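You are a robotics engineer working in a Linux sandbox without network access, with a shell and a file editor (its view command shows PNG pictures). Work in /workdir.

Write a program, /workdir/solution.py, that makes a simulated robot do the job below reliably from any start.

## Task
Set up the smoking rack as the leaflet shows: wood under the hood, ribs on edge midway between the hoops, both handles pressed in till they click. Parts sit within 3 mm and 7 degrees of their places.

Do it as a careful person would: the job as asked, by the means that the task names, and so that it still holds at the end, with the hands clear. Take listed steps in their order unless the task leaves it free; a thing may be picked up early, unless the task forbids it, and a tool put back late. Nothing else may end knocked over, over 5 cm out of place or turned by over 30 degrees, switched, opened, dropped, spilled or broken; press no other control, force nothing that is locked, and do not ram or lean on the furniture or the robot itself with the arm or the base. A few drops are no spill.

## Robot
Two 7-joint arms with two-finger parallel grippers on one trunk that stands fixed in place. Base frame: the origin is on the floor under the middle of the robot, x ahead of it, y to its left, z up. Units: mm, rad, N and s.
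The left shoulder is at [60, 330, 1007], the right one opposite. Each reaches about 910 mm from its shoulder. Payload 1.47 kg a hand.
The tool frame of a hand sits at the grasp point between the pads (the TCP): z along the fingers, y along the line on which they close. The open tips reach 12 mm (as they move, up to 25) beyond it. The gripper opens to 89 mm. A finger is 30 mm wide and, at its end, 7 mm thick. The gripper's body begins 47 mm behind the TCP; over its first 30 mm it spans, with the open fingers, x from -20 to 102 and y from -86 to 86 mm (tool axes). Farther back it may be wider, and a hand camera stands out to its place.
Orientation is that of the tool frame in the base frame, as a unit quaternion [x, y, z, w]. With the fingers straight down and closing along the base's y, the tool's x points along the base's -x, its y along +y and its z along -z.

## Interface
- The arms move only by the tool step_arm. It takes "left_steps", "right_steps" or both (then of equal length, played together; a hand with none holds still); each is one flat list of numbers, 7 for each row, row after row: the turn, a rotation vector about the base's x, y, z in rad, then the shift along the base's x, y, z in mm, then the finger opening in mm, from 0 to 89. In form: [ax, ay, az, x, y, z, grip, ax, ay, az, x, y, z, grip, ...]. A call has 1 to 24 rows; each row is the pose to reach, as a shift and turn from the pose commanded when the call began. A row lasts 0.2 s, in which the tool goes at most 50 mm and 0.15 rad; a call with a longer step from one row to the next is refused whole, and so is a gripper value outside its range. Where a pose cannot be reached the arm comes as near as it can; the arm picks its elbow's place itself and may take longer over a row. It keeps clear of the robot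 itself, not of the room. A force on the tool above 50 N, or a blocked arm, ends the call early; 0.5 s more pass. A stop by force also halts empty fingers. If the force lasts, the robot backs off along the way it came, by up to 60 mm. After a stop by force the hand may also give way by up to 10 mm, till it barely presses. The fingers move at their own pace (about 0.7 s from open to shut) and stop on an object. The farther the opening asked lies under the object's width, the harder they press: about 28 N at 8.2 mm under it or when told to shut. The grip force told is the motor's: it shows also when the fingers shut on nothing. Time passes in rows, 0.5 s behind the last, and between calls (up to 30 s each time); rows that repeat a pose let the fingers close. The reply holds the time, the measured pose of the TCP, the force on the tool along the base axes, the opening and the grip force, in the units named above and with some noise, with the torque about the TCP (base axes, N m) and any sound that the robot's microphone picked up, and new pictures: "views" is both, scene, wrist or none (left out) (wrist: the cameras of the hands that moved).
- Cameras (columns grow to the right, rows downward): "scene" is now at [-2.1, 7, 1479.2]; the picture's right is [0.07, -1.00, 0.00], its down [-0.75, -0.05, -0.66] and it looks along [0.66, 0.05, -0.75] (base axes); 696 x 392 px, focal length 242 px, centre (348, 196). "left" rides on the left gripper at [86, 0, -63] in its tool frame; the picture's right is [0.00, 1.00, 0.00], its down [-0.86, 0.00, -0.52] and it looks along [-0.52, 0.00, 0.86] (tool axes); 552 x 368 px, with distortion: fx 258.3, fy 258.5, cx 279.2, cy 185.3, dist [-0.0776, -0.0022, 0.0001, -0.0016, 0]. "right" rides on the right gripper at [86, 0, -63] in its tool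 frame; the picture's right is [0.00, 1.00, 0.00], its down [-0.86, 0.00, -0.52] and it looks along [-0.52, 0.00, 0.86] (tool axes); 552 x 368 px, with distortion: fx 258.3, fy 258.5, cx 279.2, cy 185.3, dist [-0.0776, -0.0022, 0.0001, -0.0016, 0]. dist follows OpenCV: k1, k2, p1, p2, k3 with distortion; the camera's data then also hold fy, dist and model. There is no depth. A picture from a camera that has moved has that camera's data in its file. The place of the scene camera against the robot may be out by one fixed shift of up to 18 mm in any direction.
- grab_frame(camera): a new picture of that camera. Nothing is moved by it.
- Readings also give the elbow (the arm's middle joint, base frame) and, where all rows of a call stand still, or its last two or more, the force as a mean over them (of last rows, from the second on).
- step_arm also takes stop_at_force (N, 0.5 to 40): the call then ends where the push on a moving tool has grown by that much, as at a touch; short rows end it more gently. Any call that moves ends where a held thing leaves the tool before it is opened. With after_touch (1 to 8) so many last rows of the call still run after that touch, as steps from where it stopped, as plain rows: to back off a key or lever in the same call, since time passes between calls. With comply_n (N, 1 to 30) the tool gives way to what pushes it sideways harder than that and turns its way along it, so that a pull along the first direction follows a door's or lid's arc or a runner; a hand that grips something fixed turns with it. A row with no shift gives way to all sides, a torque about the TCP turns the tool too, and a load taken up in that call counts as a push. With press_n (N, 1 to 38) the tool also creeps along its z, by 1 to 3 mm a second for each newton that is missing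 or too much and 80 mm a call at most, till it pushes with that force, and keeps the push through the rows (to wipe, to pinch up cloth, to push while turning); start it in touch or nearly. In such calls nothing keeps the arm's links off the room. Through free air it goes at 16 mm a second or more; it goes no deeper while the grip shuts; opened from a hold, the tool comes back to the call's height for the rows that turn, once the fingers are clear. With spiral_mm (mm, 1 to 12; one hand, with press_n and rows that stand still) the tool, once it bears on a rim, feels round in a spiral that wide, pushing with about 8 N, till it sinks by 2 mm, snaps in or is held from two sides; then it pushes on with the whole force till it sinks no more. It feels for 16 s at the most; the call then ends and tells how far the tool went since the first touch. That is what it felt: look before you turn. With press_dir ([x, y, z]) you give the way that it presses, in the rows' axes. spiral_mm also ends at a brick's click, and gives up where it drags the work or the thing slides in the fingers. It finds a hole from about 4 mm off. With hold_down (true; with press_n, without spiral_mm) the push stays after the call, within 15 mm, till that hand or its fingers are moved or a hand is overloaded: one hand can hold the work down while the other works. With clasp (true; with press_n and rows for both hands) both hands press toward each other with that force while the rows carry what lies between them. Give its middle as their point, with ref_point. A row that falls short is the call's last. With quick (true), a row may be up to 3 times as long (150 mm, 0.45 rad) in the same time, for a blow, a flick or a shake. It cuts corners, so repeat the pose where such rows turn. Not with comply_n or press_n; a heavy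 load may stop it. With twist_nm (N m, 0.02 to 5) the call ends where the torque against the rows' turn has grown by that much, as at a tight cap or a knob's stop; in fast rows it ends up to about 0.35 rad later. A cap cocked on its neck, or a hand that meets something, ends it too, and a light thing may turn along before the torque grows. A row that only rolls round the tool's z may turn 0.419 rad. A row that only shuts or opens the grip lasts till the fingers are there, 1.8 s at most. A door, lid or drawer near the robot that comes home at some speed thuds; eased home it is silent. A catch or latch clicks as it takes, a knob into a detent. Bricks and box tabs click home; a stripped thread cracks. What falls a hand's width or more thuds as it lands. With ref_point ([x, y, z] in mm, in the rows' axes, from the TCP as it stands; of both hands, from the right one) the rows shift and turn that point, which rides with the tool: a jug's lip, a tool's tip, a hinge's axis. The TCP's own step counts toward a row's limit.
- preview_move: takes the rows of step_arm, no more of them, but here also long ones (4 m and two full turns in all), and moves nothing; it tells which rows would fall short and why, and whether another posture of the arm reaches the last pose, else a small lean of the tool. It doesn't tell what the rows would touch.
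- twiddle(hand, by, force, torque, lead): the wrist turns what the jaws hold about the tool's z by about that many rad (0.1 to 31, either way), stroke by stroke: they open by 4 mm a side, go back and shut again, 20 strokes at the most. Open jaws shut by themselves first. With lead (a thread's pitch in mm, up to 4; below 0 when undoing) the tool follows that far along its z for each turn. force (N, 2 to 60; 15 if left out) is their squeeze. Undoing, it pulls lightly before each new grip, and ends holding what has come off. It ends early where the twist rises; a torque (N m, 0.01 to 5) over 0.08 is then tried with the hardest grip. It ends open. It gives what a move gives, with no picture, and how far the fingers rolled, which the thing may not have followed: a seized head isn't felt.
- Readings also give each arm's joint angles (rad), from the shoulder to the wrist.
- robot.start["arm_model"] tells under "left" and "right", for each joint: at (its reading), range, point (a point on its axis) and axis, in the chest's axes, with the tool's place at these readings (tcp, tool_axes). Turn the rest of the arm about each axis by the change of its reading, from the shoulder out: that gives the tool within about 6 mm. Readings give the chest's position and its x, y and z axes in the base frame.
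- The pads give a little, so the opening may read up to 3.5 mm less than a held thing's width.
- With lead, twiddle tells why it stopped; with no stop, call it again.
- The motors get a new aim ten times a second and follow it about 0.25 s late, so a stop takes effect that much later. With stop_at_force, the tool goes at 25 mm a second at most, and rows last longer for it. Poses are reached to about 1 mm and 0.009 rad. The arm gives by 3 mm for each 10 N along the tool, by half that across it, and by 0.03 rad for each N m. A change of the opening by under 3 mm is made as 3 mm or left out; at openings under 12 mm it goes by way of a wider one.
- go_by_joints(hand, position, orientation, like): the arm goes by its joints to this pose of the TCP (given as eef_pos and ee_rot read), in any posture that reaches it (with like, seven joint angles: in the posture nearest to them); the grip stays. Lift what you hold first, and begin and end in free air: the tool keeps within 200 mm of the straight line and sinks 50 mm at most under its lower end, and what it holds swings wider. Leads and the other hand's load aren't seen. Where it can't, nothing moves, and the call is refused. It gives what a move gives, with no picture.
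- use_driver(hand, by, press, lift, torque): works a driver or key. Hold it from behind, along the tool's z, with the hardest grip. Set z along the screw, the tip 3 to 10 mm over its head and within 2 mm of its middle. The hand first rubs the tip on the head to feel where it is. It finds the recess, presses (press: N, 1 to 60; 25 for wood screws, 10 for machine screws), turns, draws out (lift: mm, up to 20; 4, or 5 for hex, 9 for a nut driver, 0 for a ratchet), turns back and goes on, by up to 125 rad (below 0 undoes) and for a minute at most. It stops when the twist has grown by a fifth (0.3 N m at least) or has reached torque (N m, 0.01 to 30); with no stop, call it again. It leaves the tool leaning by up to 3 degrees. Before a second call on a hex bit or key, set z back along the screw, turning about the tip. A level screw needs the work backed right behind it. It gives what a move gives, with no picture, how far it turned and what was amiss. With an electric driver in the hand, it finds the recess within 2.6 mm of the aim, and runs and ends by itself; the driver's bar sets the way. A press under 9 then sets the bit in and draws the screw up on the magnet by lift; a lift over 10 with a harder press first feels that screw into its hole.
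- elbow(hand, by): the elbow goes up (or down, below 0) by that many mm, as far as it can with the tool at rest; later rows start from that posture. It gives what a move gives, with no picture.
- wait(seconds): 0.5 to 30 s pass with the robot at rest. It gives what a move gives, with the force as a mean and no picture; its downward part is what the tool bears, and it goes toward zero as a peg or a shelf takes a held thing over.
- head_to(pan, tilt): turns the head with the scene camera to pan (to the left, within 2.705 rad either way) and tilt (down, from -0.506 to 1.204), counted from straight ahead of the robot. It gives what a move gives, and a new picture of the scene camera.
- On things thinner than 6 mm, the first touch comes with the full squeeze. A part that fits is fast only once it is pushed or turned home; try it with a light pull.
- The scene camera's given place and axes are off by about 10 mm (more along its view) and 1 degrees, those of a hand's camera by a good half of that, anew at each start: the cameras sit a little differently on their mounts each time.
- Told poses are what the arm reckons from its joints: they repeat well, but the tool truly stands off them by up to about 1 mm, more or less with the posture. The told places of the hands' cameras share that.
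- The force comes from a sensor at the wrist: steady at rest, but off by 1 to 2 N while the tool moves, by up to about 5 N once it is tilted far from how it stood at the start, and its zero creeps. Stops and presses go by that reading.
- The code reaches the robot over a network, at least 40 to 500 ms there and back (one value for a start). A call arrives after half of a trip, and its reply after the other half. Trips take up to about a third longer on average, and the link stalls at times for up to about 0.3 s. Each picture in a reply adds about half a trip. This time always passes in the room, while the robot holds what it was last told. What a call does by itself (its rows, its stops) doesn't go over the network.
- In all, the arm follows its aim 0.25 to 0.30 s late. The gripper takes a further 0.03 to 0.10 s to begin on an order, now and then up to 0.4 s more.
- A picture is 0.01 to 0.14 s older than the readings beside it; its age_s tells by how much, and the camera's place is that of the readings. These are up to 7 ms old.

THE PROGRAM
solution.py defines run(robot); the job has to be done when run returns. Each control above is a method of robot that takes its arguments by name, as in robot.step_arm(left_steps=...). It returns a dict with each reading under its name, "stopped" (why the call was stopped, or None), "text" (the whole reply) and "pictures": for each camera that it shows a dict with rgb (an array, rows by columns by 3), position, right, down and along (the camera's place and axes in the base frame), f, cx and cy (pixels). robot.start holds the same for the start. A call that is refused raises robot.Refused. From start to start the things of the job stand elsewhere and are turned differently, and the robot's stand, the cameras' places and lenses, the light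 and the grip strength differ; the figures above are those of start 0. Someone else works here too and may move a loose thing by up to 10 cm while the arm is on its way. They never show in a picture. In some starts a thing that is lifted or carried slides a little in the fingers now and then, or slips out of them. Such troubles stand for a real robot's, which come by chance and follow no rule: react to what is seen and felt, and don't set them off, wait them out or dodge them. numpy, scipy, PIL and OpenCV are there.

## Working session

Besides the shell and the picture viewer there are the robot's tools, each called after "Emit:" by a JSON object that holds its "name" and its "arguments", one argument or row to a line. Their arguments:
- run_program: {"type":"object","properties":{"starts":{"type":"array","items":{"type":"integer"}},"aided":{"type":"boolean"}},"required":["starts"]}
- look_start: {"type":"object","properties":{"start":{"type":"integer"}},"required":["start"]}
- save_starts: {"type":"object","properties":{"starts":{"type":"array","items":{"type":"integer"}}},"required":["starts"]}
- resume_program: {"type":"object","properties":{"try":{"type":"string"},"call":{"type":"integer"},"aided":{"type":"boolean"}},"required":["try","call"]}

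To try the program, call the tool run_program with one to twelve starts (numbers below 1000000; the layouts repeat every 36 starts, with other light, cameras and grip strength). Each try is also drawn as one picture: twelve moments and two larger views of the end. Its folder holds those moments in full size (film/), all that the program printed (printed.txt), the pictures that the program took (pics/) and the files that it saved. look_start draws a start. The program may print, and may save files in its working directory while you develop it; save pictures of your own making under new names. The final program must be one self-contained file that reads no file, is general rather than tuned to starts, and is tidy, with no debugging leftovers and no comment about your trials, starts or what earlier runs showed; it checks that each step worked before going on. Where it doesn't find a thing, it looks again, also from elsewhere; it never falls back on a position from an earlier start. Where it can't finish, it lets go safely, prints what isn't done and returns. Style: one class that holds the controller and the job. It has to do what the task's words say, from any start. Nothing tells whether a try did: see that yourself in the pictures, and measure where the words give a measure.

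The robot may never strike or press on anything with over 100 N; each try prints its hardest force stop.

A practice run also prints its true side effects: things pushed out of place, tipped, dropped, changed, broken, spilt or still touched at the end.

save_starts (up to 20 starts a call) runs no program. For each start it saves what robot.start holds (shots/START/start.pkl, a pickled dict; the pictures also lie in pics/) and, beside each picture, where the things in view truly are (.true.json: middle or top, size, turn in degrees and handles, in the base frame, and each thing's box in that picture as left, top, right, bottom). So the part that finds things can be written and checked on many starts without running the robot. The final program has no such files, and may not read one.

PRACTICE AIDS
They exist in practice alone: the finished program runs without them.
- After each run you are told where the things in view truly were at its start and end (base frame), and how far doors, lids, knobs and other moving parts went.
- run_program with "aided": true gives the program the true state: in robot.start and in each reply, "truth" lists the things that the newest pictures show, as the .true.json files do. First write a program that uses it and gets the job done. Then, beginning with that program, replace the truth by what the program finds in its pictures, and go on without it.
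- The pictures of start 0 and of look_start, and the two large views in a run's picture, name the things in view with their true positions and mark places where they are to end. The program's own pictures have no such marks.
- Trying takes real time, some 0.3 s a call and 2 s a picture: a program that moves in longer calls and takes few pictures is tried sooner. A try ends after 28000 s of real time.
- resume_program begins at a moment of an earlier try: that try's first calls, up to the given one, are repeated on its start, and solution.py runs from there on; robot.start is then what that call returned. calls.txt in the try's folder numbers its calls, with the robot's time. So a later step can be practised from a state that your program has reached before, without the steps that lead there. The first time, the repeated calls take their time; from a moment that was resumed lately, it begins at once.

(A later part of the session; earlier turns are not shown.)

```bash
cd /workdir && cat src/a_geom.py src/b_motion.py
```

```text
"""Sets up the smoking rack: wood, hood, hoops, ribs and handles, in the leaflet's order.

Lengths are in mm and angles in degrees. A pose is a 4 x 4 matrix. Every part has its origin
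in its middle, x along its length, y across it and z up. The pan has its origin on the table,
x along its short side and y toward the wood cells, so that a seated part lies parallel to it.
"""
import contextlib
import functools
import itertools
from types import SimpleNamespace as Record

import cv2
import numpy as np
from scipy.optimize import least_squares
from scipy.spatial.transform import Rotation

TABLE = 740.0
UP, ORIGIN = np.array([0.0, 0.0, 1.0]), np.eye(4)
SIDE = {"left": 1, "right": -1}
OTHER = {"left": "right", "right": "left"}
CAMERA = (86.0, 0.0, -63.0)

PAN_FLOOR, SOCKET_TOP, LADDER_TOP, LADDER_Y = 5.0, 19.0, 16.0, 103.0
HOOP_ROWS = (62.0, 18.0, -26.0, -70.0, -114.0)
GAP_ROWS = (40.0, -4.0, -48.0, -92.0)
HANDLE_ROWS = (146.0, -146.0)
HALF_SPAN = {"hoop": 35.0, "handle": 55.0}
SOCKETS = [(s * HALF_SPAN[kind], y) for kind, rows in (("hoop", HOOP_ROWS), ("handle", HANDLE_ROWS))
           for y in rows for s in (-1, 1)]
HOLDERS = [("hoop", y) for y in range(-115, 30, 36)] + [("handle", 71), ("handle", 115)]
BOARD_SOCKETS = [(s * HALF_SPAN[kind], y) for kind, y in HOLDERS for s in (-1, 1)]
SHADES = np.array([0.0, 0.2, 0.45, 0.65, 0.8, 0.92, 1.0])
BONES = (-37.5, -12.5, 12.5, 37.5)

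# size; solids as (middle, half size, rounding); beams by which it can be taken however it lies,
# as (middle, axis, radius if round, cost); places in the pan; spots in the pan where it can wait
# for the other hand; how deep the pads may reach below its top; radius of the round bar that it
# is held by, if any; how high it hovers over its place; its play there; the push that overcomes
# a binding fit; how far above its seat it may seem to stand.
KINDS = {
    "chunk": Record(size=(29, 29, 29), solids=[((0, 0, 0), (14.5, 14.5, 14.5), 0)], beams=[],
                    places=[(x, LADDER_Y) for x in (55.5, 18.5, -18.5, -55.5)],
                    waits=[(0, y) for y in GAP_ROWS], depths=(15, 12), bar=0,
                    hover=32, play=2.0, push=0, proud=2.8),
    "hood": Record(size=(159, 49, 37), solids=[((0, 0, 0), (79.5, 24.5, 18.5), 0)],
                   beams=[((x, 0, 0), 0, 0, 0) for x in (-60, -42, 42, 60)],
                   places=[(0, LADDER_Y)], waits=[(0, y) for y in HOOP_ROWS[1:4]],
                   depths=(21, 16), bar=0, hover=48, play=1.2, push=0, proud=3.5),
    "hoop": Record(size=(76, 6, 50),
                   solids=[((-35, 0, 0), (0, 0, 22), 3), ((35, 0, 0), (0, 0, 22), 3),
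                           ((0, 0, 22), (35, 0, 0), 3)],
                   beams=[((x, 0, z), 2, 3, 0) for x in (-35, 35) for z in (-12, -2)]
                   + [((x, 0, 22), 0, 3, 3) for x in (-10, 0, 10)],
                   places=[(0, y) for y in HOOP_ROWS], waits=[(0, y) for y in HOOP_ROWS],
                   depths=(19, 15, 11), bar=3, hover=36, play=1.8, push=16, proud=4),
    "rib": Record(size=(100, 24, 58), solids=[((0, 0, 0), (46, 8, 25), 4)],
                  beams=[((x, 0, 0), axis, 0, 0) for x in (-32, 32) for axis in (0, 2)]
                  + [((x, 0, 0), 0, 0, 3) for x in (-15, 15)],
                  places=[(0, y) for y in GAP_ROWS], waits=[(0, y) for y in GAP_ROWS],
                  depths=(12, 7), bar=0, hover=65, play=1.0, push=0, proud=3),
    "handle": Record(size=(117, 16, 88),
                     solids=[((-55, 0, -2), (0, 0, 38), 3.5), ((55, 0, -2), (0, 0, 38), 3.5),
                             ((0, 0, 36), (55, 0, 0), 3.5), ((0, 0, 36), (26, 0, 0), 8)],
                     beams=[((x, 0, z), 2, 3, 0) for x in (-55, 55) for z in (-24, -8, 8)]
                     + [((x, 0, 36), 0, 8, 1) for x in (-10, 10)],
                     places=[(0, y) for y in HANDLE_ROWS], waits=[(0, y) for y in HANDLE_ROWS],
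                     depths=(24,), bar=8, hover=36, play=1.8, push=10, proud=6),
}
RIB_FREEBOARD = 7.0
MEETING = (600.0, 0.0, TABLE + 215)
PROBES = np.array([(0, 0), (0, 1), (0, -1), (1, 0), (-1, 0), (0, 2), (0, -2),
                   (1, 1), (-1, -1), (1, -1), (-1, 1)])
LEVEL, LOOSE = (9, 9, 9, 0.03, 0.03, 25), (9, 9, 9, 25, 25, 25)
COLOURED, FILLED = ("chunk", "rib", "handle"), 0.25
SURE = {"pan": 0.3, "board": 0.3, "chunk": 0.38, "hood": 0.38, "hoop": 0.35, "rib": 0.33,
        "handle": 0.34}
PAN_SOLIDS = ([((0, LADDER_Y, 8), (75.5, 20, 8), 0)]
              + [((s * 87, 0, 7), (1, 157, 5), 2) for s in (-1, 1)]
              + [((0, s * 157, 7), (87, 1, 5), 2) for s in (-1, 1)]
              + [((x, y, 9), (4, 4, 7), 3) for x, y in SOCKETS])
BOARD_SOLIDS = [((x, y, 14), (4, 4, 7), 3) for x, y in BOARD_SOCKETS]


def pose(xyz=(0, 0, 0), yaw=0.0, pitch=0.0, roll=0.0):
    """A pose from a place and turns about z, y and x."""
    T = np.eye(4)
    T[:3, :3] = Rotation.from_euler("ZYX", [yaw, pitch, roll], degrees=True).as_matrix()
    T[:3, 3] = xyz
    return T


def nudge(x):
    """A pose from a shift and a rotation vector."""
    T = np.eye(4)
    T[:3, :3] = cv2.Rodrigues(np.radians(np.asarray(x[3:6], float)))[0]
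    T[:3, 3] = x[:3]
    return T


def vector(T):
    """The shift and the rotation vector of a pose."""
    return np.r_[T[:3, 3], np.degrees(Rotation.from_matrix(T[:3, :3]).as_rotvec())]


def inverse(T):
    result = np.eye(4)
    result[:3, :3] = T[:3, :3].T
    result[:3, 3] = -T[:3, :3].T @ T[:3, 3]
    return result


def apply(T, points):
    return np.asarray(points, float) @ T[:3, :3].T + T[:3, 3]


def shifted(T, by):
    result = T.copy()
    result[:3, 3] += by
    return result


def heading(T):
    return np.degrees(np.arctan2(T[1, 0], T[0, 0]))


def stiffness(spread, pivot):
    """How a thing resists shifts and turns in its own axes if it gives by spread at a pivot."""
    give = np.array([vector(inverse(pivot) @ nudge(x) @ pivot) for x in np.eye(6)]) / spread
    return give @ give.T


def tool_pose(xyz=(0, 0, 0), yaw=0.0, lean=0.0):
    """The hand with its camera toward yaw and its fingers leaning that way from straight down."""
    return pose(xyz, yaw, -lean, 180)


def rest_pose(hand):
    return tool_pose((540, 430 * SIDE[hand], 980), lean=20)


def nearer_hand(place):
    return "left" if place[1] > 0 else "right"


def viewpoint(target, yaw, lean, height, under=20.0):
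    """The tool pose at a height from which the camera sees a place this far under the fingers' line."""
    T = tool_pose(yaw=yaw, lean=lean)
    eye, sight = apply(T, CAMERA), tool_pose(yaw=yaw, lean=lean - under)[:3, 2]
    return shifted(T, target - eye + sight * (TABLE + height + eye[2] - target[2]) / sight[2])


def tool_angles(T):
    return Rotation.from_matrix(T[:3, :3] * (1, -1, -1)).as_euler("ZYX", degrees=True)


def angle(T, other):
    return np.linalg.norm(vector(inverse(T) @ other)[3:])


def between(start, goal, share):
    """A tool pose part way between two others; in a wide turn the camera goes by the front."""
    if angle(start, goal) < 60:
        return start @ nudge(share * vector(inverse(start) @ goal))
    angles = (1 - share) * tool_angles(start) + share * tool_angles(goal)
    return pose((1 - share) * start[:3, 3] + share * goal[:3, 3], *(angles + (0, 0, 180)))


@functools.cache
def symmetries(kind):
    """The turns that leave a part looking the same."""
    if kind != "chunk":
        return [pose(), pose(yaw=180)]
    tops = [pose(roll=r) for r in (0, 90, 180, 270)] + [pose(pitch=p) for p in (90, 270)]
    return [top @ pose(yaw=yaw) for top in tops for yaw in (0, 90, 180, 270)]


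def upright(kind, T):
    """The same pose of a part, told so that its z points most nearly up."""
    return max((T @ turn for turn in symmetries(kind)), key=lambda S: S[2, 2] + 0.01 * S[0, 0])


def difference(kind, T, other):
    """The shift and the least angle from one pose of a part to another."""
    return apply(inverse(T), other[:3, 3]), min(angle(T, other @ turn) for turn in symmetries(kind))


def close(kind, T, other, distance, turn):
    """Whether two poses of a part agree within this distance and angle."""
    return np.linalg.norm((T - other)[:3, 3]) < distance and difference(kind, T, other)[1] < turn


def overlap(kind, T, other):
    """Whether two poses of a part are too close to belong to different parts."""
    reach = np.maximum(0.7 * np.array(KINDS[kind].size), 12)
    return ((np.abs(apply(inverse(other), T[:3, 3])) < reach).all()
            and not (KINDS[kind].bar and difference(kind, T, other)[1] > 20))


def tilt(T):
    return np.degrees(np.arccos(np.clip(T[2, 2], -1, 1)))


def seat(kind, spot):
    """The pose in the pan of a part that stands on the floor at this spot."""
    return pose((*spot, PAN_FLOOR + KINDS[kind].size[2] / 2))


def goals(kind, spot):
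    return [seat(kind, spot) @ turn for turn in symmetries(kind) if tilt(turn) < 1]


def stands_in(fixture, T):
    """Whether a part stands in the pan, or in the board's holders."""
    return (np.abs(apply(inverse(fixture), T[:3, 3])[:2]) < (80, 155)).all()


def on_table(T):
    return 400 < T[0, 3] < 980 and abs(T[1, 3]) < 750 and TABLE - 2 < T[2, 3] < TABLE + 110


def finger_length(opening):
    """How far the finger tips reach beyond the TCP."""
    return np.sqrt(55 ** 2 - (opening / 2 - 9) ** 2) - 30


def knuckle(opening):
    """The outer line, as y and z in the tool frame, of the link that carries a finger."""
    return np.linspace((opening / 2 + 14, finger_length(opening) - 42),
                       (50 + 0.39 * opening, -33 - 0.37 * opening), 9)


@functools.cache
def hand_points(opening):
    """Points on the hand's surface in the tool frame."""
    def grid(xs, ys, zs):
        return np.array(list(itertools.product(xs, ys, zs)), float)

    y, tip, flare = opening / 2, finger_length(opening), knuckle(opening)
    finger = np.vstack([grid((-12, -6, 0, 6, 12), (y, y + 3.5, y + 7), [tip]),
                        grid((-15, 15), (y, y + 7), tip - np.arange(3, 42, 6)),
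                        grid((-9, 0, 9), [y + 13], tip - np.arange(8, 42, 6))])
    link = np.array([(x, *yz) for x in (-13, 0, 13) for yz in [*flare, flare[-1] - (0, 15)]])
    body = np.vstack([grid((-24, -12, 0, 12, 24), np.linspace(-52, 52, 14), [-47]),
                      grid((-30, 30), np.linspace(-52, 52, 8), (-65, -90, -120, -150)),
                      grid((-55, -40), np.linspace(-28, 28, 8), (-75, -95, -115)),
                      grid((40, 55, 70, 85, 102), np.linspace(-20, 20, 6), (-56, -80))])
    mirror = np.array([1, -1, 1])
    return np.vstack([finger, finger * mirror, link, link * mirror, body])


def placed_solids(T, solids):
    """Rounded boxes in the base frame, as (base-to-box pose, half size, rounding)."""
    to_own = inverse(T)
    return [(shifted(to_own, np.negative(middle)), np.array(half, float), r)
            for middle, half, r in solids]


def skeleton(kind, T):
    """Points throughout the cores of a part's solids, and the height of its lowest spot."""
    grid = np.array(list(itertools.product(np.linspace(-1, 1, 7), repeat=3)))
    cores = [(apply(T, np.unique(middle + grid * half, axis=0)), r)
             for middle, half, r in KINDS[kind].solids]
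    return np.vstack([core for core, _ in cores]), min(core[:, 2].min() - r for core, r in cores)


def clearance(points, solids):
    """The least distance of points from rounded boxes; below zero inside one."""
    least = np.inf
    middle = points.mean(0)
    spread = np.linalg.norm(points - middle, axis=1).max()
    for to_box, half, r in solids:
        if np.linalg.norm(apply(to_box, middle)) - np.linalg.norm(half) - r - spread < 45:
            d = np.abs(apply(to_box, points)) - half
            outside = np.linalg.norm(np.maximum(d, 0), axis=1)
            least = min(least, (outside + np.minimum(d.max(1), 0)).min() - r)
    return least


def stretch(hand, tool):
    """How far the wrist is from the shoulder at this tool pose; the arm is straight at 649."""
    along = tool[:3, 2]
    flange = tool[:3, 3] - 247 * along - (60, 330 * SIDE[hand], 1007)
    axial = flange @ along
    return np.hypot(axial, np.linalg.norm(flange - axial * along) - 76)


def strain(hand, tool):
    """A cost for how awkward a tool pose is; infinite beyond the arm's means."""
    yaw = abs(heading(tool))
    if yaw > 115 or tool[2, 2] > -0.55 or tool[2, 0] < -0.15:
        return np.inf
    far = max(stretch(hand, tool), stretch(hand, shifted(tool, 40 * UP)))
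    return max(0, far - 585) / 10 + max(0, far - 620) / 4 + (yaw / 80) ** 2 if far < 636 else np.inf


def grasp_on(beam, width, top, lean, depth, cost, gap=0.0):
    """A grasp across a beam: a pose in the part's frame with x along it and z toward the hand.

    The part's surface lies top above the beam's middle; the finger tips reach depth below that.
    Held so, it has to be let go from gap above its place.
    """
    sag = 12 * np.sin(np.radians(abs(lean))) + 3 * (1 - np.cos(np.radians(lean)))
    tip = beam @ tool_pose((lean / 5, 0, top - depth + sag), lean=lean)
    return Record(tool=tip @ pose((0, 0, -finger_length(width))), beam=beam,
                  width=width, depth=depth, cost=cost, gap=gap)


def grasps(kind):
    """The ways to hold an upright part from above, by which it can be put in its place."""
    spec, found = KINDS[kind], []
    rolls = (0, -12, 12, -24, 24, -36, 36) if spec.bar else (0,)
    offsets = (0, 5) if kind == "chunk" else (0, -14, 14)
    for lean, roll, depth, offset in itertools.product(
            (8, 18, 28, 38, 48), rolls, spec.depths, offsets):
        cost = (abs(lean - 18) / 12 + abs(roll) / 8 + 12 * abs(offset) / spec.size[0]
                + (spec.depths[0] - depth) / 3 + 15 * (depth < 10))
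        beam = pose((offset, 0, spec.size[2] / 2 - spec.bar), roll=roll)
        gap = depth - RIB_FREEBOARD if kind == "rib" else 0
        found.append(grasp_on(beam, spec.size[1], spec.bar, lean, depth, cost, gap))
    return found


def odd_grasps(kind, toward):
    """The ways to hold a part by any of its beams, from about this direction in its frame."""
    size, found = KINDS[kind].size, []
    for (middle, axis, radius, cost), sign in itertools.product(KINDS[kind].beams, (1, -1)):
        x = sign * np.eye(3)[axis]
        z = toward - x * (toward @ x)
        if np.linalg.norm(z) < 0.5:
            continue
        z = unit(z if radius else z * np.eye(3)[np.abs(z).argmax()])
        beam = pose(middle)
        beam[:3, :3] = np.c_[x, np.cross(z, x), z]
        width = 2 * radius or np.abs(beam[:3, 1]) @ size
        top = radius or np.abs(z) @ size / 2 - z @ middle
        if width < 70 and top < 35:
            found += [grasp_on(beam @ pose(roll=roll), width, top, lean, min(top, 12) + bite,
                               cost + abs(lean) / 15 + abs(roll) / 8 + 12 / bite)
                      for roll in ((0, -12, 12, -24, 24) if radius else (0,))
                      for lean in (-20, 0, 10, 20, 30, 42) for bite in (14, 9, 5, 2.2)]
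    return found


def room(T, grasp, spare, solids, floor=TABLE + 5):
    """The hand's clearance on its way in to a grasp of a part at T, with spare mm of opening."""
    points = apply(grasp.tool, hand_points(grasp.width + spare))
    points = apply(T, np.vstack([points + grasp.beam[:3, 2] * d for d in (0, 8, 18, 30)]))
    return clearance(points, solids) if points[:, 2].min() > floor else -np.inf


def can_meet(kind, one, other, margin):
    """Whether two hands can come to and leave these grasps of a part, clear of each other."""
    def clear(moving, still):
        points = np.vstack([apply(moving.tool, hand_points(moving.width + 12) - back * UP)
                            for back in (0, 12, 30)])
        return (clearance(points, placed_solids(np.eye(4), KINDS[kind].solids)) > margin - 4
                and clearance(points, arm_solids(still.tool, still.width)) > margin)

    return one.tool[:3, 2] @ other.tool[:3, 2] < 0.5 and clear(other, one) and clear(one, other)


def tumbles(kind):
    """Poses in which a fallen part may lie: on the table, against things or on top of them."""
    for pitch, roll in itertools.product(range(-40, 41, 20), np.arange(0, 181, 22.5)):
        slanted = pose(pitch=pitch, roll=roll)
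        height = TABLE + 6 - skeleton(kind, slanted)[1]
        for lift in (0, 25, 50) if abs(pitch) < 30 and abs(roll - 90) < 30 else (0,):
            for yaw in range(0, 360, 6):
                yield pose((0, 0, height + lift), yaw) @ slanted


class Setback(Exception):
    """A step didn't go as planned; the job goes on from a fresh look."""


class GiveUp(Exception):
    """The job can't be finished."""


class SmokingRack:
    """The robot's controller and its job."""

    def __init__(self, robot):
        self.robot = robot
        self.state = dict(robot.start)
        self.grip = {hand: 89.0 for hand in SIDE}
        self.mount = {hand: np.eye(4) for hand in SIDE}
        self.grey = {hand: np.zeros((len(SHADES), 2)) for hand in SIDE}
        self.grasps = {kind: grasps(kind) for kind in KINDS}
        self.pan = self.board = None
        self.parts = [Record(kind=kind, pose=None, last=None, spot=None, placed=False, failures=0,
                             clicked=False, pressed=kind != "handle")
                      for kind, spec in KINDS.items() for _ in spec.places]
        self.supply = {}
        self.random = np.random.default_rng(0)
        self.sounds = []

    # ---- Moving ----

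    def call(self, control, **arguments):
        """Uses one of the robot's controls and keeps the readings."""
        reply = getattr(self.robot, control)(**arguments)
        self.state.update(reply)
        if reply.get("heard"):
            self.sounds.append(str(reply["heard"]))
        return reply

    def tool(self, hand):
        T = np.eye(4)
        T[:3, :3] = Rotation.from_quat(self.state[hand + "_ee_rot"]).as_matrix()
        T[:3, 3] = self.state[hand + "_eef_pos"]
        return T

    def opening(self, hand):
        return self.state[hand + "_opening"]

    def force(self, hand):
        return np.array(self.state[hand + "_ft_force"], float)

    def rows(self, hand, steps, **options):
        """Plays rows of (turn, shift); returns why they were stopped, if they were."""
        flat = [float(v) for step in steps for v in (*step, self.grip[hand])]
        return self.call("step_arm", **{hand + "_steps": flat}, **options)["stopped"]

    def shift(self, hand, by, step=10.0, hold=2, **options):
        """Moves the hand's aim in a straight line."""
        count = int(np.clip(np.ceil(np.linalg.norm(by) / step), 1, 21))
        shares = [*np.arange(1, count + 1) / count, *[1] * hold]
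        return self.rows(hand, [(0, 0, 0, *np.multiply(by, s)) for s in shares], **options)

    def move(self, hand, goal, step=45.0, hold=0, **options):
        """Moves the tool straight to a pose; returns why it was stopped, if it was."""
        start = self.tool(hand)
        way = goal[:3, 3] - start[:3, 3]
        turn = 20 * max(angle(end, between(end, other, 0.05))
                        for end, other in ((start, goal), (goal, start)))
        count = int(np.ceil(max(np.linalg.norm(way) / step, turn / 6, 1)))
        steps = [(*np.radians(vector(between(start, goal, share) @ inverse(start))[3:]),
                  *way * share) for share in np.arange(1, min(count, 20) + 1) / count]
        if count <= 20:
            return self.rows(hand, steps + steps[-1:] * hold, **options)
        stopped = self.rows(hand, steps, **options)
        if stopped or self.miss(hand, between(start, goal, 20 / count)) > 40:
            return stopped or "out of reach"
        return self.move(hand, goal, step, hold, **options)

    def miss(self, hand, goal):
        """How far the tool is from a pose, with a degree counted as a millimetre."""
        return np.linalg.norm(vector(inverse(goal) @ self.tool(hand)))

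    def settle(self, hand, goal, within=0.35):
        """Brings the tool exactly to a nearby pose in free air."""
        for _ in range(3):
            if self.miss(hand, goal) < within:
                return
            if self.move(hand, goal, step=20, hold=2):
                raise Setback("the hand met something")
        if self.miss(hand, goal) > 2:
            raise Setback("the hand can't reach its aim")

    def tool_at(self, hand, joints):
        """The tool's pose at these joint angles."""
        arm, T = self.robot.start["arm_model"][hand], pose(self.state["chest position"])
        for axis, point, change in zip(arm["axis"], arm["point"], np.subtract(joints, arm["at"])):
            turn = nudge(np.r_[0, 0, 0, np.degrees(change) * np.array(axis)])
            T = T @ shifted(turn, point - apply(turn, point))
        tool = pose(arm["tcp"])
        tool[:3, :3] = np.array(arm["tool_axes"]).T
        return T @ tool

    def posture(self, hand, goal, near=None):
        """Solves for the joints at a tool pose: elbow up and wrist untwisted, or else near these."""
        arm = self.robot.start["arm_model"][hand]
        low, high = np.array(arm["range"]).T
        weights = np.r_[1, 1, 1, 0.5, 0.5, 0.5, [40] * 7]
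        if near is None:
            x, y, _ = goal[:3, 3] - self.state["chest position"] - arm["point"][1]
            near = (np.arctan2(y, x) * arm["axis"][0][2], 0.5, 0, 1.7, 0, 1.2, 0)
            weights = (1, 1, 1, 4, 4, 4, 0, 0, 4, 0, 2, 0, 0)
        return least_squares(
            lambda q: np.r_[vector(inverse(goal) @ self.tool_at(hand, q)), q - near] * weights,
            np.clip(near, low, high), bounds=(low, high), max_nfev=40)

    def swing(self, hand, goal, joints, splits=3):
        """Goes by the joints; in stages where the tool would sag or the arm can't do it at once."""
        way = np.linspace(self.state[hand + "_joint angles"], joints, 9)
        heights = [self.tool_at(hand, q)[2, 3] for q in way]
        if not splits or min(heights) > min(heights[0], heights[-1]) - 10:
            with contextlib.suppress(self.robot.Refused):
                return self.call("go_by_joints", hand=hand, position=goal[:3, 3].tolist(),
                                 orientation=Rotation.from_matrix(goal[:3, :3]).as_quat().tolist(),
                                 like=joints.tolist())["stopped"]
        if not splits:
            return self.move(hand, goal)
        midway = self.posture(hand, between(self.tool(hand), goal, 0.5), way[4]).x
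        return (self.swing(hand, self.tool_at(hand, midway), midway, splits - 1)
                or self.swing(hand, goal, joints, splits - 1))

    def travel(self, hand, goal, hang=25.0):
        """Takes the tool to a pose over all that is on the way; it carries hang mm below it."""
        here, there = self.tool(hand), goal[:3, 3]
        track = np.linspace(here[:2, 3], there[:2], 12)
        tops = [part.pose[2, 3] + np.abs(part.pose[2, :3]) @ KINDS[part.kind].size / 2
                for part in self.parts if part.pose is not None
                and np.linalg.norm(track - part.pose[:2, 3], axis=1).min() < 200]
        level = max(tops + [TABLE + 45]) + 25 + hang
        start, end = (shifted(T, max(0, level - T[2, 3]) * UP) for T in (here, goal))
        if (self.miss(hand, start) > 2 and self.move(hand, start)
                or self.swing(hand, end, self.posture(hand, end).x)
                or self.miss(hand, goal) > 2 and self.move(hand, goal, hold=1)):
            raise Setback("the arm was stopped on its way")

    def rest(self, hand):
        """Takes an empty hand out of the other's way."""
        if self.miss(hand, rest_pose(hand)) > 20:
            self.travel(hand, rest_pose(hand))

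    def set_grip(self, hand, opening):
        self.grip[hand] = float(np.clip(opening, 0, 89))
        self.shift(hand, (0, 0, 0), hold=3)

    def press(self, hand, force):
        """Pushes straight down with this force, giving way sideways."""
        return self.rows(hand, [(0,) * 6] * 11, press_n=force, press_dir=[0, 0, -1], comply_n=2)
```

```bash
cd /workdir && cat src/c_plan.py
```

```text
    # ---- Planning: which hand takes which part where, and how ----

    def of_kind(self, kind):
        return [part for part in self.parts if part.kind == kind]

    def part_solids(self, without=None):
        return [solid for part in self.parts if part is not without and part.pose is not None
                for solid in placed_solids(part.pose, KINDS[part.kind].solids)]

    def solids(self, without=None):
        """All on the table that the hand must not touch, and that may hide a part."""
        return (placed_solids(self.pan, PAN_SOLIDS) + placed_solids(self.board, BOARD_SOLIDS)
                + self.part_solids(without))

    def whim(self, part):
        """A random cost that makes the hand try another way after setbacks with a part."""
        return self.random.uniform(0, np.clip(2 * part.failures, 0, 6))

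    def plan(self, part, start, spot, hands=SIDE):
        """The best way for one hand to bring a part from a pose to a spot in the pan, if any."""
        kind = part.kind
        skews = (0, -10, 10) if kind == "chunk" else (0,)
        starts = [(abs(skew) / 3 + tilt(start @ turn) ** 2 / 300, start @ turn @ pose(yaw=skew))
                  for turn in symmetries(kind) if tilt(start @ turn) < 56 for skew in skews]
        options, ends = [], goals(kind, spot)
        for hand, grasp in itertools.product(hands, self.grasps[kind]):
            picks = [(cost + strain(hand, T @ grasp.tool), T) for cost, T in starts]
            puts = [(strain(hand, self.pan @ T @ grasp.tool), T) for T in ends]
            options += [(grasp.cost + a + b + self.whim(part), hand, grasp, source, goal)
                        for a, source in picks for b, goal in puts if a + b < np.inf]
        solids, choice = self.solids(part), None
        for cost, hand, grasp, source, goal in sorted(options, key=lambda option: option[0]):
            if choice and cost >= choice.cost:
                break
            at_goal = room(shifted(self.pan @ goal, grasp.gap * UP), grasp, 6, solids)
            if at_goal < 0.5:
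                continue
            for spare, extra in ((14, 0), (8, 1.5)):
                at_source = room(source, grasp, spare, solids)
                total = cost + extra + 1.5 * max(0, 4 - at_source) + max(0, 2.5 - at_goal)
                if at_source > 0 and (choice is None or total < choice.cost):
                    choice = Record(cost=total, part=part, hand=hand, grasp=grasp, source=source,
                                    goal=goal, spare=spare, spot=spot, place=spot, fallen=False)
        return choice

    def plan_relay(self, part, spot):
        """The first of two moves that bring a part to its place by way of a spot in the pan."""
        others = [other.pose for other in self.of_kind(part.kind) if other.pose is not None]
        choice = None
        for wait in KINDS[part.kind].waits:
            waiting = self.pan @ seat(part.kind, wait)
            if wait == spot or any(overlap(part.kind, T, waiting) for T in others):
                continue
            first = self.plan(part, part.pose, wait)
            second = first and self.plan(part, waiting, spot, [OTHER[first.hand]])
            if second and (choice is None or first.cost + second.cost + 8 < choice.cost):
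                choice = first
                choice.cost, choice.place = first.cost + second.cost + 8, spot
        return choice

    def plan_rescue(self, part, spot):
        """The best way to pick up a fallen part that the hands then turn upright, if any."""
        lowest = skeleton(part.kind, part.pose)[1]
        T, floor = shifted(part.pose, max(0, TABLE - lowest) * UP), np.clip(lowest, TABLE, TABLE + 10)
        options = [(grasp.cost + strain(hand, T @ grasp.tool) + self.whim(part) + 12, hand, grasp)
                   for grasp in odd_grasps(part.kind, T[2, :3]) for hand in SIDE]
        solids, choice = self.solids(part) + placed_solids(T, KINDS[part.kind].solids), None
        for cost, hand, grasp in sorted(options, key=lambda option: option[0]):
            if cost >= (choice.cost if choice else np.inf):
                break
            for spare in (14, 7):
                clear = room(T, grasp, spare, solids, floor)
                total = cost + 1.5 * max(0, 5 - clear)
                if clear > -1 and (choice is None or total < choice.cost):
                    choice = Record(cost=total, part=part, hand=hand, grasp=grasp, source=T,
                                    goal=None, spare=spare, spot=spot, place=spot, fallen=True)
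        return choice

    def plan_part(self, part, spot):
        """The best first move of a part on its way to a place, if there is any."""
        moves = [self.plan(part, part.pose, spot)]
        if not moves[0] or moves[0].cost > 10 and not self.nearly_there(moves[0]):
            moves.append(self.plan_relay(part, spot))
            if tilt(part.pose) > 15 or not any(moves):
                moves.append(self.plan_rescue(part, spot))
        return min(filter(None, moves), key=lambda move: move.cost, default=None)

    def nearly_there(self, move):
        """Whether a move only has to shift its part a little."""
        return not move.fallen and (
            np.abs(vector(inverse(self.pan @ move.goal) @ move.source)) < (9, 9, 13, 12, 12, 12)).all()

    def next_move(self, kind):
        """The next move for this kind of part: the place farthest from the supply goes first."""
        loose = [part for part in self.of_kind(kind) if not part.placed]
        taken = [part.spot for part in self.of_kind(kind) if part.placed]
        free = [spot for spot in KINDS[kind].places if spot not in taken]
        supply = apply(inverse(self.pan), self.supply[kind])
        strays = [part for part in loose if stands_in(self.pan, part.pose)]
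        for spot in sorted(free, key=lambda spot: -abs(spot[1] - 9 * supply[1]) - spot[0] / 9):
            there = [part for part in loose if overlap(kind, part.pose, self.pan @ seat(kind, spot))]
            for movers in [there] if there else [strays, loose]:
                if moves := list(filter(None, (self.plan_part(part, spot) for part in movers))):
                    return min(moves, key=lambda move: move.cost)
        return None

    def can_put(self, move):
        """Whether a part, as it sits in the fingers now, can be brought into its place."""
        hold = Record(tool=inverse(move.held), width=move.grasp.width, beam=ORIGIN)
        T = shifted(self.pan @ move.goal, move.grasp.gap * UP)
        return (angle(hold.tool, move.grasp.tool) < 22 and room(T, hold, 6, self.solids()) > -4
                and stretch(move.hand, T @ hold.tool) < 645)

    def way_out(self, move, rise):
        """The level shift, this high above where a part lay, that gets it out from under things."""
        points = np.vstack([skeleton(move.part.kind, move.source)[0],
                            apply(move.source @ move.grasp.tool, hand_points(move.grasp.width))])
        solids = self.solids(move.part)

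        def cost(by):
            path = rise * UP + np.vstack([np.linspace(0, by, 8), np.linspace(by, by + 80 * UP, 14)])
            return np.linalg.norm(by) / 15 + sum(max(0, 6 - clearance(points + p, solids)) for p in path)

        return min([np.zeros(3)] + [far * pose(yaw=yaw)[:3, 0] for yaw in range(0, 360, 30)
                                    for far in (15, 35, 60)], key=cost)

    def plan_handover(self, move):
        """How the other hand can take over a part: fit for its place if may be, or else anyhow."""
        kind, taker, solids = move.part.kind, OTHER[move.hand], self.solids()
        options = [(grasp.cost + strain(taker, self.pan @ goal @ grasp.tool), grasp, goal, turn)
                   for goal in goals(kind, move.spot) for turn in symmetries(kind)
                   for grasp in self.grasps[kind]]
        options += [(25 + grasp.cost, grasp, None, ORIGIN)
                    for toward in (*np.eye(3), *-np.eye(3)) for grasp in odd_grasps(kind, toward)]
        for cost, grasp, goal, turn in sorted(options, key=lambda option: option[0]):
            giving = Record(tool=turn @ inverse(move.held), width=move.grasp.width)
            if cost < np.inf and can_meet(kind, giving, grasp, 6) and (
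                    goal is None or room(shifted(self.pan @ goal, grasp.gap * UP), grasp, 6, solids) > 1):
                T = self.meeting({move.hand: giving.tool, taker: grasp.tool})
                if T is not None:
                    return Record(turn=turn, grasp=grasp, goal=goal, pose=T)
        raise Setback("the other hand can't get at it")

    def meeting(self, tools):
        """A pose in the air in which both arms can hold a part with their tools placed thus on it."""
        across = np.eye(4)
        across[:3, :3] = Rotation.align_vectors(
            [(0, 1, 0)], [unit((tools["right"] - tools["left"])[:3, 2])])[0].as_matrix()
        least, choice = np.inf, None
        for pitch in range(0, 360, 30):
            T, cost = pose(MEETING, pitch=pitch) @ across, 0.0
            for hand, tool in tools.items():
                goal = T @ tool
                if goal[2, 2] > 0.2 or goal[0, 2] < -0.2 or stretch(hand, goal) > 610:
                    cost = np.inf
                elif cost < least:
                    joints = self.posture(hand, goal)
                    twist = joints.x[[2, 4, 5, 6]] - (0, 0, 0.8, 0)
                    cost += twist @ twist if joints.cost < 40 else np.inf
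            if cost < least:
                least, choice = cost, T
        return choice
```

```bash
cd /workdir && cat src/g_job.py
```

```text
    # ---- The job ----

    def holds(self, hand):
        """Whether there's something between the fingers."""
        return self.opening(hand) > self.grip[hand] + 3

    def check_hold(self, hand):
        if not self.holds(hand):
            raise Setback("it slipped out")

    def squeeze(self, hand, width):
        """Shuts the fingers on something this wide; opens them again if they find otherwise."""
        before = self.grip[hand]
        self.set_grip(hand, width - 10)
        if not -3 < self.opening(hand) - width < 2.5:
            self.set_grip(hand, before)
        return self.holds(hand)

    def take_hold(self, move):
        """Brings the fingers round a part, watching it on the way in, and shuts them."""
        hand, part, grasp = move.hand, move.part, move.grasp
        tool, away = move.source @ grasp.tool, (move.source @ grasp.beam)[:3, 2]
        self.rest(OTHER[hand])
        self.set_grip(hand, grasp.width + move.spare)
        self.travel(hand, shifted(tool, 50 * away))
        for standoff in [grasp.depth + 10] if move.fallen else [grasp.depth + 8, 0]:
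            goal = shifted(tool, standoff * away)
            if self.move(hand, goal, step=8, hold=2, stop_at_force=5):
                raise Setback("the fingers met something on the way in")
            self.settle(hand, goal, 0.6)
            if part.failures < 3 and not move.fallen and not self.still_there(part, self.snap(hand)):
                raise Setback("it isn't where it was seen")
        if move.fallen:
            self.shift(hand, -(standoff + 4) * away, step=1.5, stop_at_force=3)
        part.pose = part.spot = None
        move.held = inverse(grasp.tool)
        self.sounds.clear()
        if not self.squeeze(hand, grasp.width):
            raise Setback("the fingers didn't close on it squarely")

    def lift(self, move):
        """Lifts a part from where it lay; a fallen one is drawn out from under things first."""
        if move.fallen:
            for by in (16 * UP, self.way_out(move, 16), 70 * UP):
                if by.any() and self.shift(move.hand, by, step=4, stop_at_force=7):
                    self.set_grip(move.hand, move.grasp.width + move.spare)
                    raise Setback("it didn't come free")
        else:
            self.shift(move.hand, 25 * UP, step=6)
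        self.check_hold(move.hand)

    def hand_over(self, move):
        """Holds a part out to the other hand, which takes it if it sits as expected."""
        giver, taker, kind = move.hand, OTHER[move.hand], move.part.kind
        plan = self.plan_handover(move)
        self.rest(taker)
        self.set_grip(taker, plan.grasp.width + 14)
        self.travel(giver, plan.pose @ plan.turn @ inverse(move.held), hang=100)
        self.travel(taker, plan.pose @ plan.grasp.tool @ pose(-100 * UP), hang=0)
        try:
            self.check_hold(giver)
            views = [self.facing_view(taker, plan.pose @ plan.grasp.tool, aside) for aside in (-35, 35)]
            self.gauge(move, views + [self.snap(giver)])
            hold = Record(tool=plan.turn @ inverse(move.held), width=move.grasp.width)
            T = self.tool(giver) @ inverse(hold.tool)
            if (angle(T, plan.pose) < 25 and can_meet(kind, hold, plan.grasp, 1)
                    and not self.move(taker, T @ plan.grasp.tool @ pose(-80 * UP), step=20)
                    and not self.move(taker, T @ plan.grasp.tool, step=8, hold=2, stop_at_force=5)
                    and self.squeeze(taker, plan.grasp.width)):
                move.hand, move.grasp, move.goal = taker, plan.grasp, plan.goal
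                move.held = inverse(plan.grasp.tool)
        finally:
            free = OTHER[move.hand]
            if self.holds(free):
                self.set_grip(free, self.opening(free) + 12)
            self.shift(free, -100 * self.tool(free)[:3, 2], step=15)
            self.rest(free)

    def feel_down(self, hand, aim, height):
        """Lowers the tool from a height over its aim until it touches; gives the height left."""
        self.settle(hand, shifted(aim, height * UP))
        self.shift(hand, -height * UP, step=2.5, stop_at_force=4)
        return self.tool(hand)[2, 3] - aim[2, 3]

    def push_home(self, move):
        """Pushes the legs of a held wire down their sockets and sets it plumb; tells if they're in."""
        hand, spec, held = move.hand, KINDS[move.part.kind], move.held
        for force in (spec.push, 1.7 * spec.push):
            if (self.tool(hand) @ held - self.pan @ move.goal)[2, 3] > -6:
                self.press(hand, force)
        self.press(hand, 1)
        self.in_hand(move)
        home = self.pan @ move.goal
        seen, felt = (inverse(home) @ self.tool(hand) @ T for T in (move.held, held))
        top, feet = apply(seen, np.outer((0.5, -0.5), spec.size[2] * UP))
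        if np.abs(feet[:2]).max() > 5 or min(seen[2, 3], felt[2, 3] + 1) > spec.proud:
            return False
        self.shift(hand, -np.clip(top[1], -4, 4) * home[:3, 1], step=2)
        return True

    def put(self, move):
        """Carries the held part over its place and feels for the way in, unless it sits askew."""
        hand, grasp, spec = move.hand, move.grasp, KINDS[move.part.kind]
        self.travel(hand, shifted(self.pan @ move.goal @ grasp.tool, spec.hover * UP),
                    hang=110 if move.fallen else grasp.tool[2, 3] + spec.size[2] / 2 + 10)
        for x, y in (PROBES[:7, ::-1] if spec.bar else PROBES) * spec.play:
            self.in_hand(move)
            if not self.can_put(move):
                return False
            gap = np.clip(grasp.gap + (grasp.tool @ move.held)[2, 3], 0, grasp.gap)
            aim = self.pan @ move.goal @ pose((x, y, gap)) @ inverse(move.held)
            above = (self.tool(hand) @ move.held - aim @ move.held)[2, 3]
            if self.feel_down(hand, aim, above) > (12.5 if spec.bar else 6):
                self.shift(hand, 8 * UP)
            elif not spec.bar or self.push_home(move):
                return True
            else:
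                self.shift(hand, (aim[2, 3] + 28 - self.tool(hand)[2, 3]) * UP, step=6)
        raise Setback("it doesn't go in")

    def correct(self, move):
        """Shifts a held part that stands nearly in its place right into it; tells if that worked."""
        if KINDS[move.part.kind].bar:
            return self.push_home(move)
        aim = self.pan @ move.goal @ move.grasp.tool
        height = self.tool(move.hand)[2, 3] - aim[2, 3] + 2
        self.shift(move.hand, 2 * UP)
        self.move(move.hand, shifted(aim, height * UP), step=2)
        return self.feel_down(move.hand, aim, height) < 5

    def deliver(self, move):
        """Gets a part that has been gripped into its place, from hand to hand if need be."""
        if self.nearly_there(move) and self.correct(move):
            return
        self.lift(move)
        for _ in range(6):
            if move.goal is not None and self.put(move):
                return
            self.hand_over(move)
        raise Setback("the hands get no proper hold of it")

    def lay_down(self, move):
        """Puts a held part down on a clear spot of the table, and lets go once it touches."""
        hand = move.hand
        spots = [(x, y * SIDE[hand], TABLE + 15) for x in (600, 560) for y in range(0, 600, 50)]
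        spot = max(spots, key=lambda spot: min(clearance(ring(spot, 45, 12)[:, :3], self.solids()), 40))
        T = upright("chunk", tool_pose(spot, lean=28) @ move.held)
        level = pose(spot, heading(T)) @ inverse(T) @ tool_pose(spot, lean=28)
        with contextlib.suppress(Setback):
            self.rest(OTHER[hand])
            self.travel(hand, shifted(level, 100 * UP), hang=100)
        self.shift(hand, (TABLE + 20 - self.tool(hand)[2, 3]) * UP, step=6, stop_at_force=4)
        self.set_grip(hand, self.opening(hand) + 12)

    def carry(self, move):
        """Makes a move. A part that doesn't get to its place is put down on the table."""
        self.take_hold(move)
        try:
            self.deliver(move)
            self.check_hold(move.hand)
        except (Setback, self.robot.Refused):
            if self.holds(move.hand):
                self.lay_down(move)
            move.part.last = self.tool(move.hand)[:3, 3]
            raise
        self.set_grip(move.hand, max(14, move.grasp.width + 6))
        move.part.pose = self.pan @ move.goal
        move.part.clicked |= "snap" in self.sounds
        self.shift(move.hand, 45 * (move.part.pose @ move.grasp.beam)[:3, 2])

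    def latch(self, part):
        """Presses a handle down with the shut finger tips, harder and harder, until it clicks."""
        tip = pose((12, 0, -finger_length(0)))
        ways = [(hand, part.pose @ pose(44 * UP) @ tool_pose(yaw=yaw, lean=lean) @ tip, lean)
                for hand in SIDE for yaw in (0, 180) for lean in (8, 18, 28, 38, 48)]
        hand, top, _ = min(ways, key=lambda way: strain(*way[:2]) + way[2] / 15)
        self.rest(OTHER[hand])
        self.travel(hand, shifted(top, 40 * UP))
        self.set_grip(hand, 0)
        self.settle(hand, shifted(top, 15 * UP))
        self.shift(hand, -17 * UP, step=4, stop_at_force=4)
        self.sounds.clear()
        for force in (10, 16, 22, 28, 33, 38):
            if "snap" not in self.sounds:
                self.press(hand, force)
        self.press(hand, 1)
        self.shift(hand, 40 * UP)
        part.pressed = part.clicked or "snap" in self.sounds
        if not part.pressed:
            part.placed, part.spot = False, None
            raise Setback("it didn't click")

    def bring(self, move):
        """Takes a part, after a close look, to its place or to where the other hand can reach it."""
        part, place = move.part, move.place
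        self.claim(part.kind, self.inspect(part, move.hand, heading(move.source @ move.grasp.tool)))
        if part.placed:
            return
        move = part.pose is not None and self.plan_part(part, place)
        if not move:
            raise Setback("it isn't as it was seen")
        self.carry(move)
        if move.spot == place:
            part.spot = place
            views = self.inspect(part, move.hand, heading(self.tool(move.hand)))
            for other in self.of_kind(part.kind):
                if other is not part and other.placed and not KINDS[part.kind].bar and all(
                        self.visible(view, other.kind, other.pose, self.solids(other))[1] > 0.8
                        for view in views):
                    self.locate(other, views)
            if not part.placed:
                raise Setback("it isn't in its place")

    def withdraw(self):
        """Backs the hands away from the things."""
        for hand in SIDE:
            with contextlib.suppress(Setback, self.robot.Refused):
                if self.tool(hand)[2, 3] < TABLE + 125:
                    self.shift(hand, -35 * self.tool(hand)[:3, 2])
                self.rest(hand)

    def advance(self, kind):
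        """Does the next thing that a step of the leaflet needs, and gets over a setback in it."""
        concerned = [part for part in self.of_kind(kind) if not part.placed]
        try:
            self.search(kind)
            if not concerned:
                concerned = [min(self.of_kind(kind), key=lambda part: (part.pressed, part.failures))]
                self.latch(*concerned)
            elif move := self.next_move(kind):
                concerned = [move.part]
                self.bring(move)
            else:
                for part in concerned:
                    self.inspect(part, nearer_hand(part.pose[:3, 3]), self.random.uniform(-20, 20))
                raise Setback("no hand can get at it")
        except (Setback, self.robot.Refused) as setback:
            print(f"{kind}: {setback}")
            self.withdraw()
            for part in concerned:
                part.failures += 1
                if part.failures > 10:
                    raise GiveUp(f"a {kind} won't go into its place") from setback

    def undone(self):
        """The kinds of parts that aren't all in place yet, in the leaflet's order."""
        return [kind for kind in KINDS
                if not all(part.placed and part.pressed for part in self.of_kind(kind))]

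    def run(self):
        try:
            self.survey()
            for _ in range(120):
                if not self.undone():
                    break
                self.advance(self.undone()[0])
                if not self.undone():
                    for part in self.of_kind("hood") + self.of_kind("rib"):
                        self.inspect(part, nearer_hand(part.pose[:3, 3]), 0)
        except (GiveUp, Setback, self.robot.Refused) as trouble:
            print(f"Stopped, as {trouble}.")
        self.withdraw()
        print(f"Not done: {', '.join(self.undone())}." if self.undone() else "The rack is set up.")


def run(robot):
    SmokingRack(robot).run()
```

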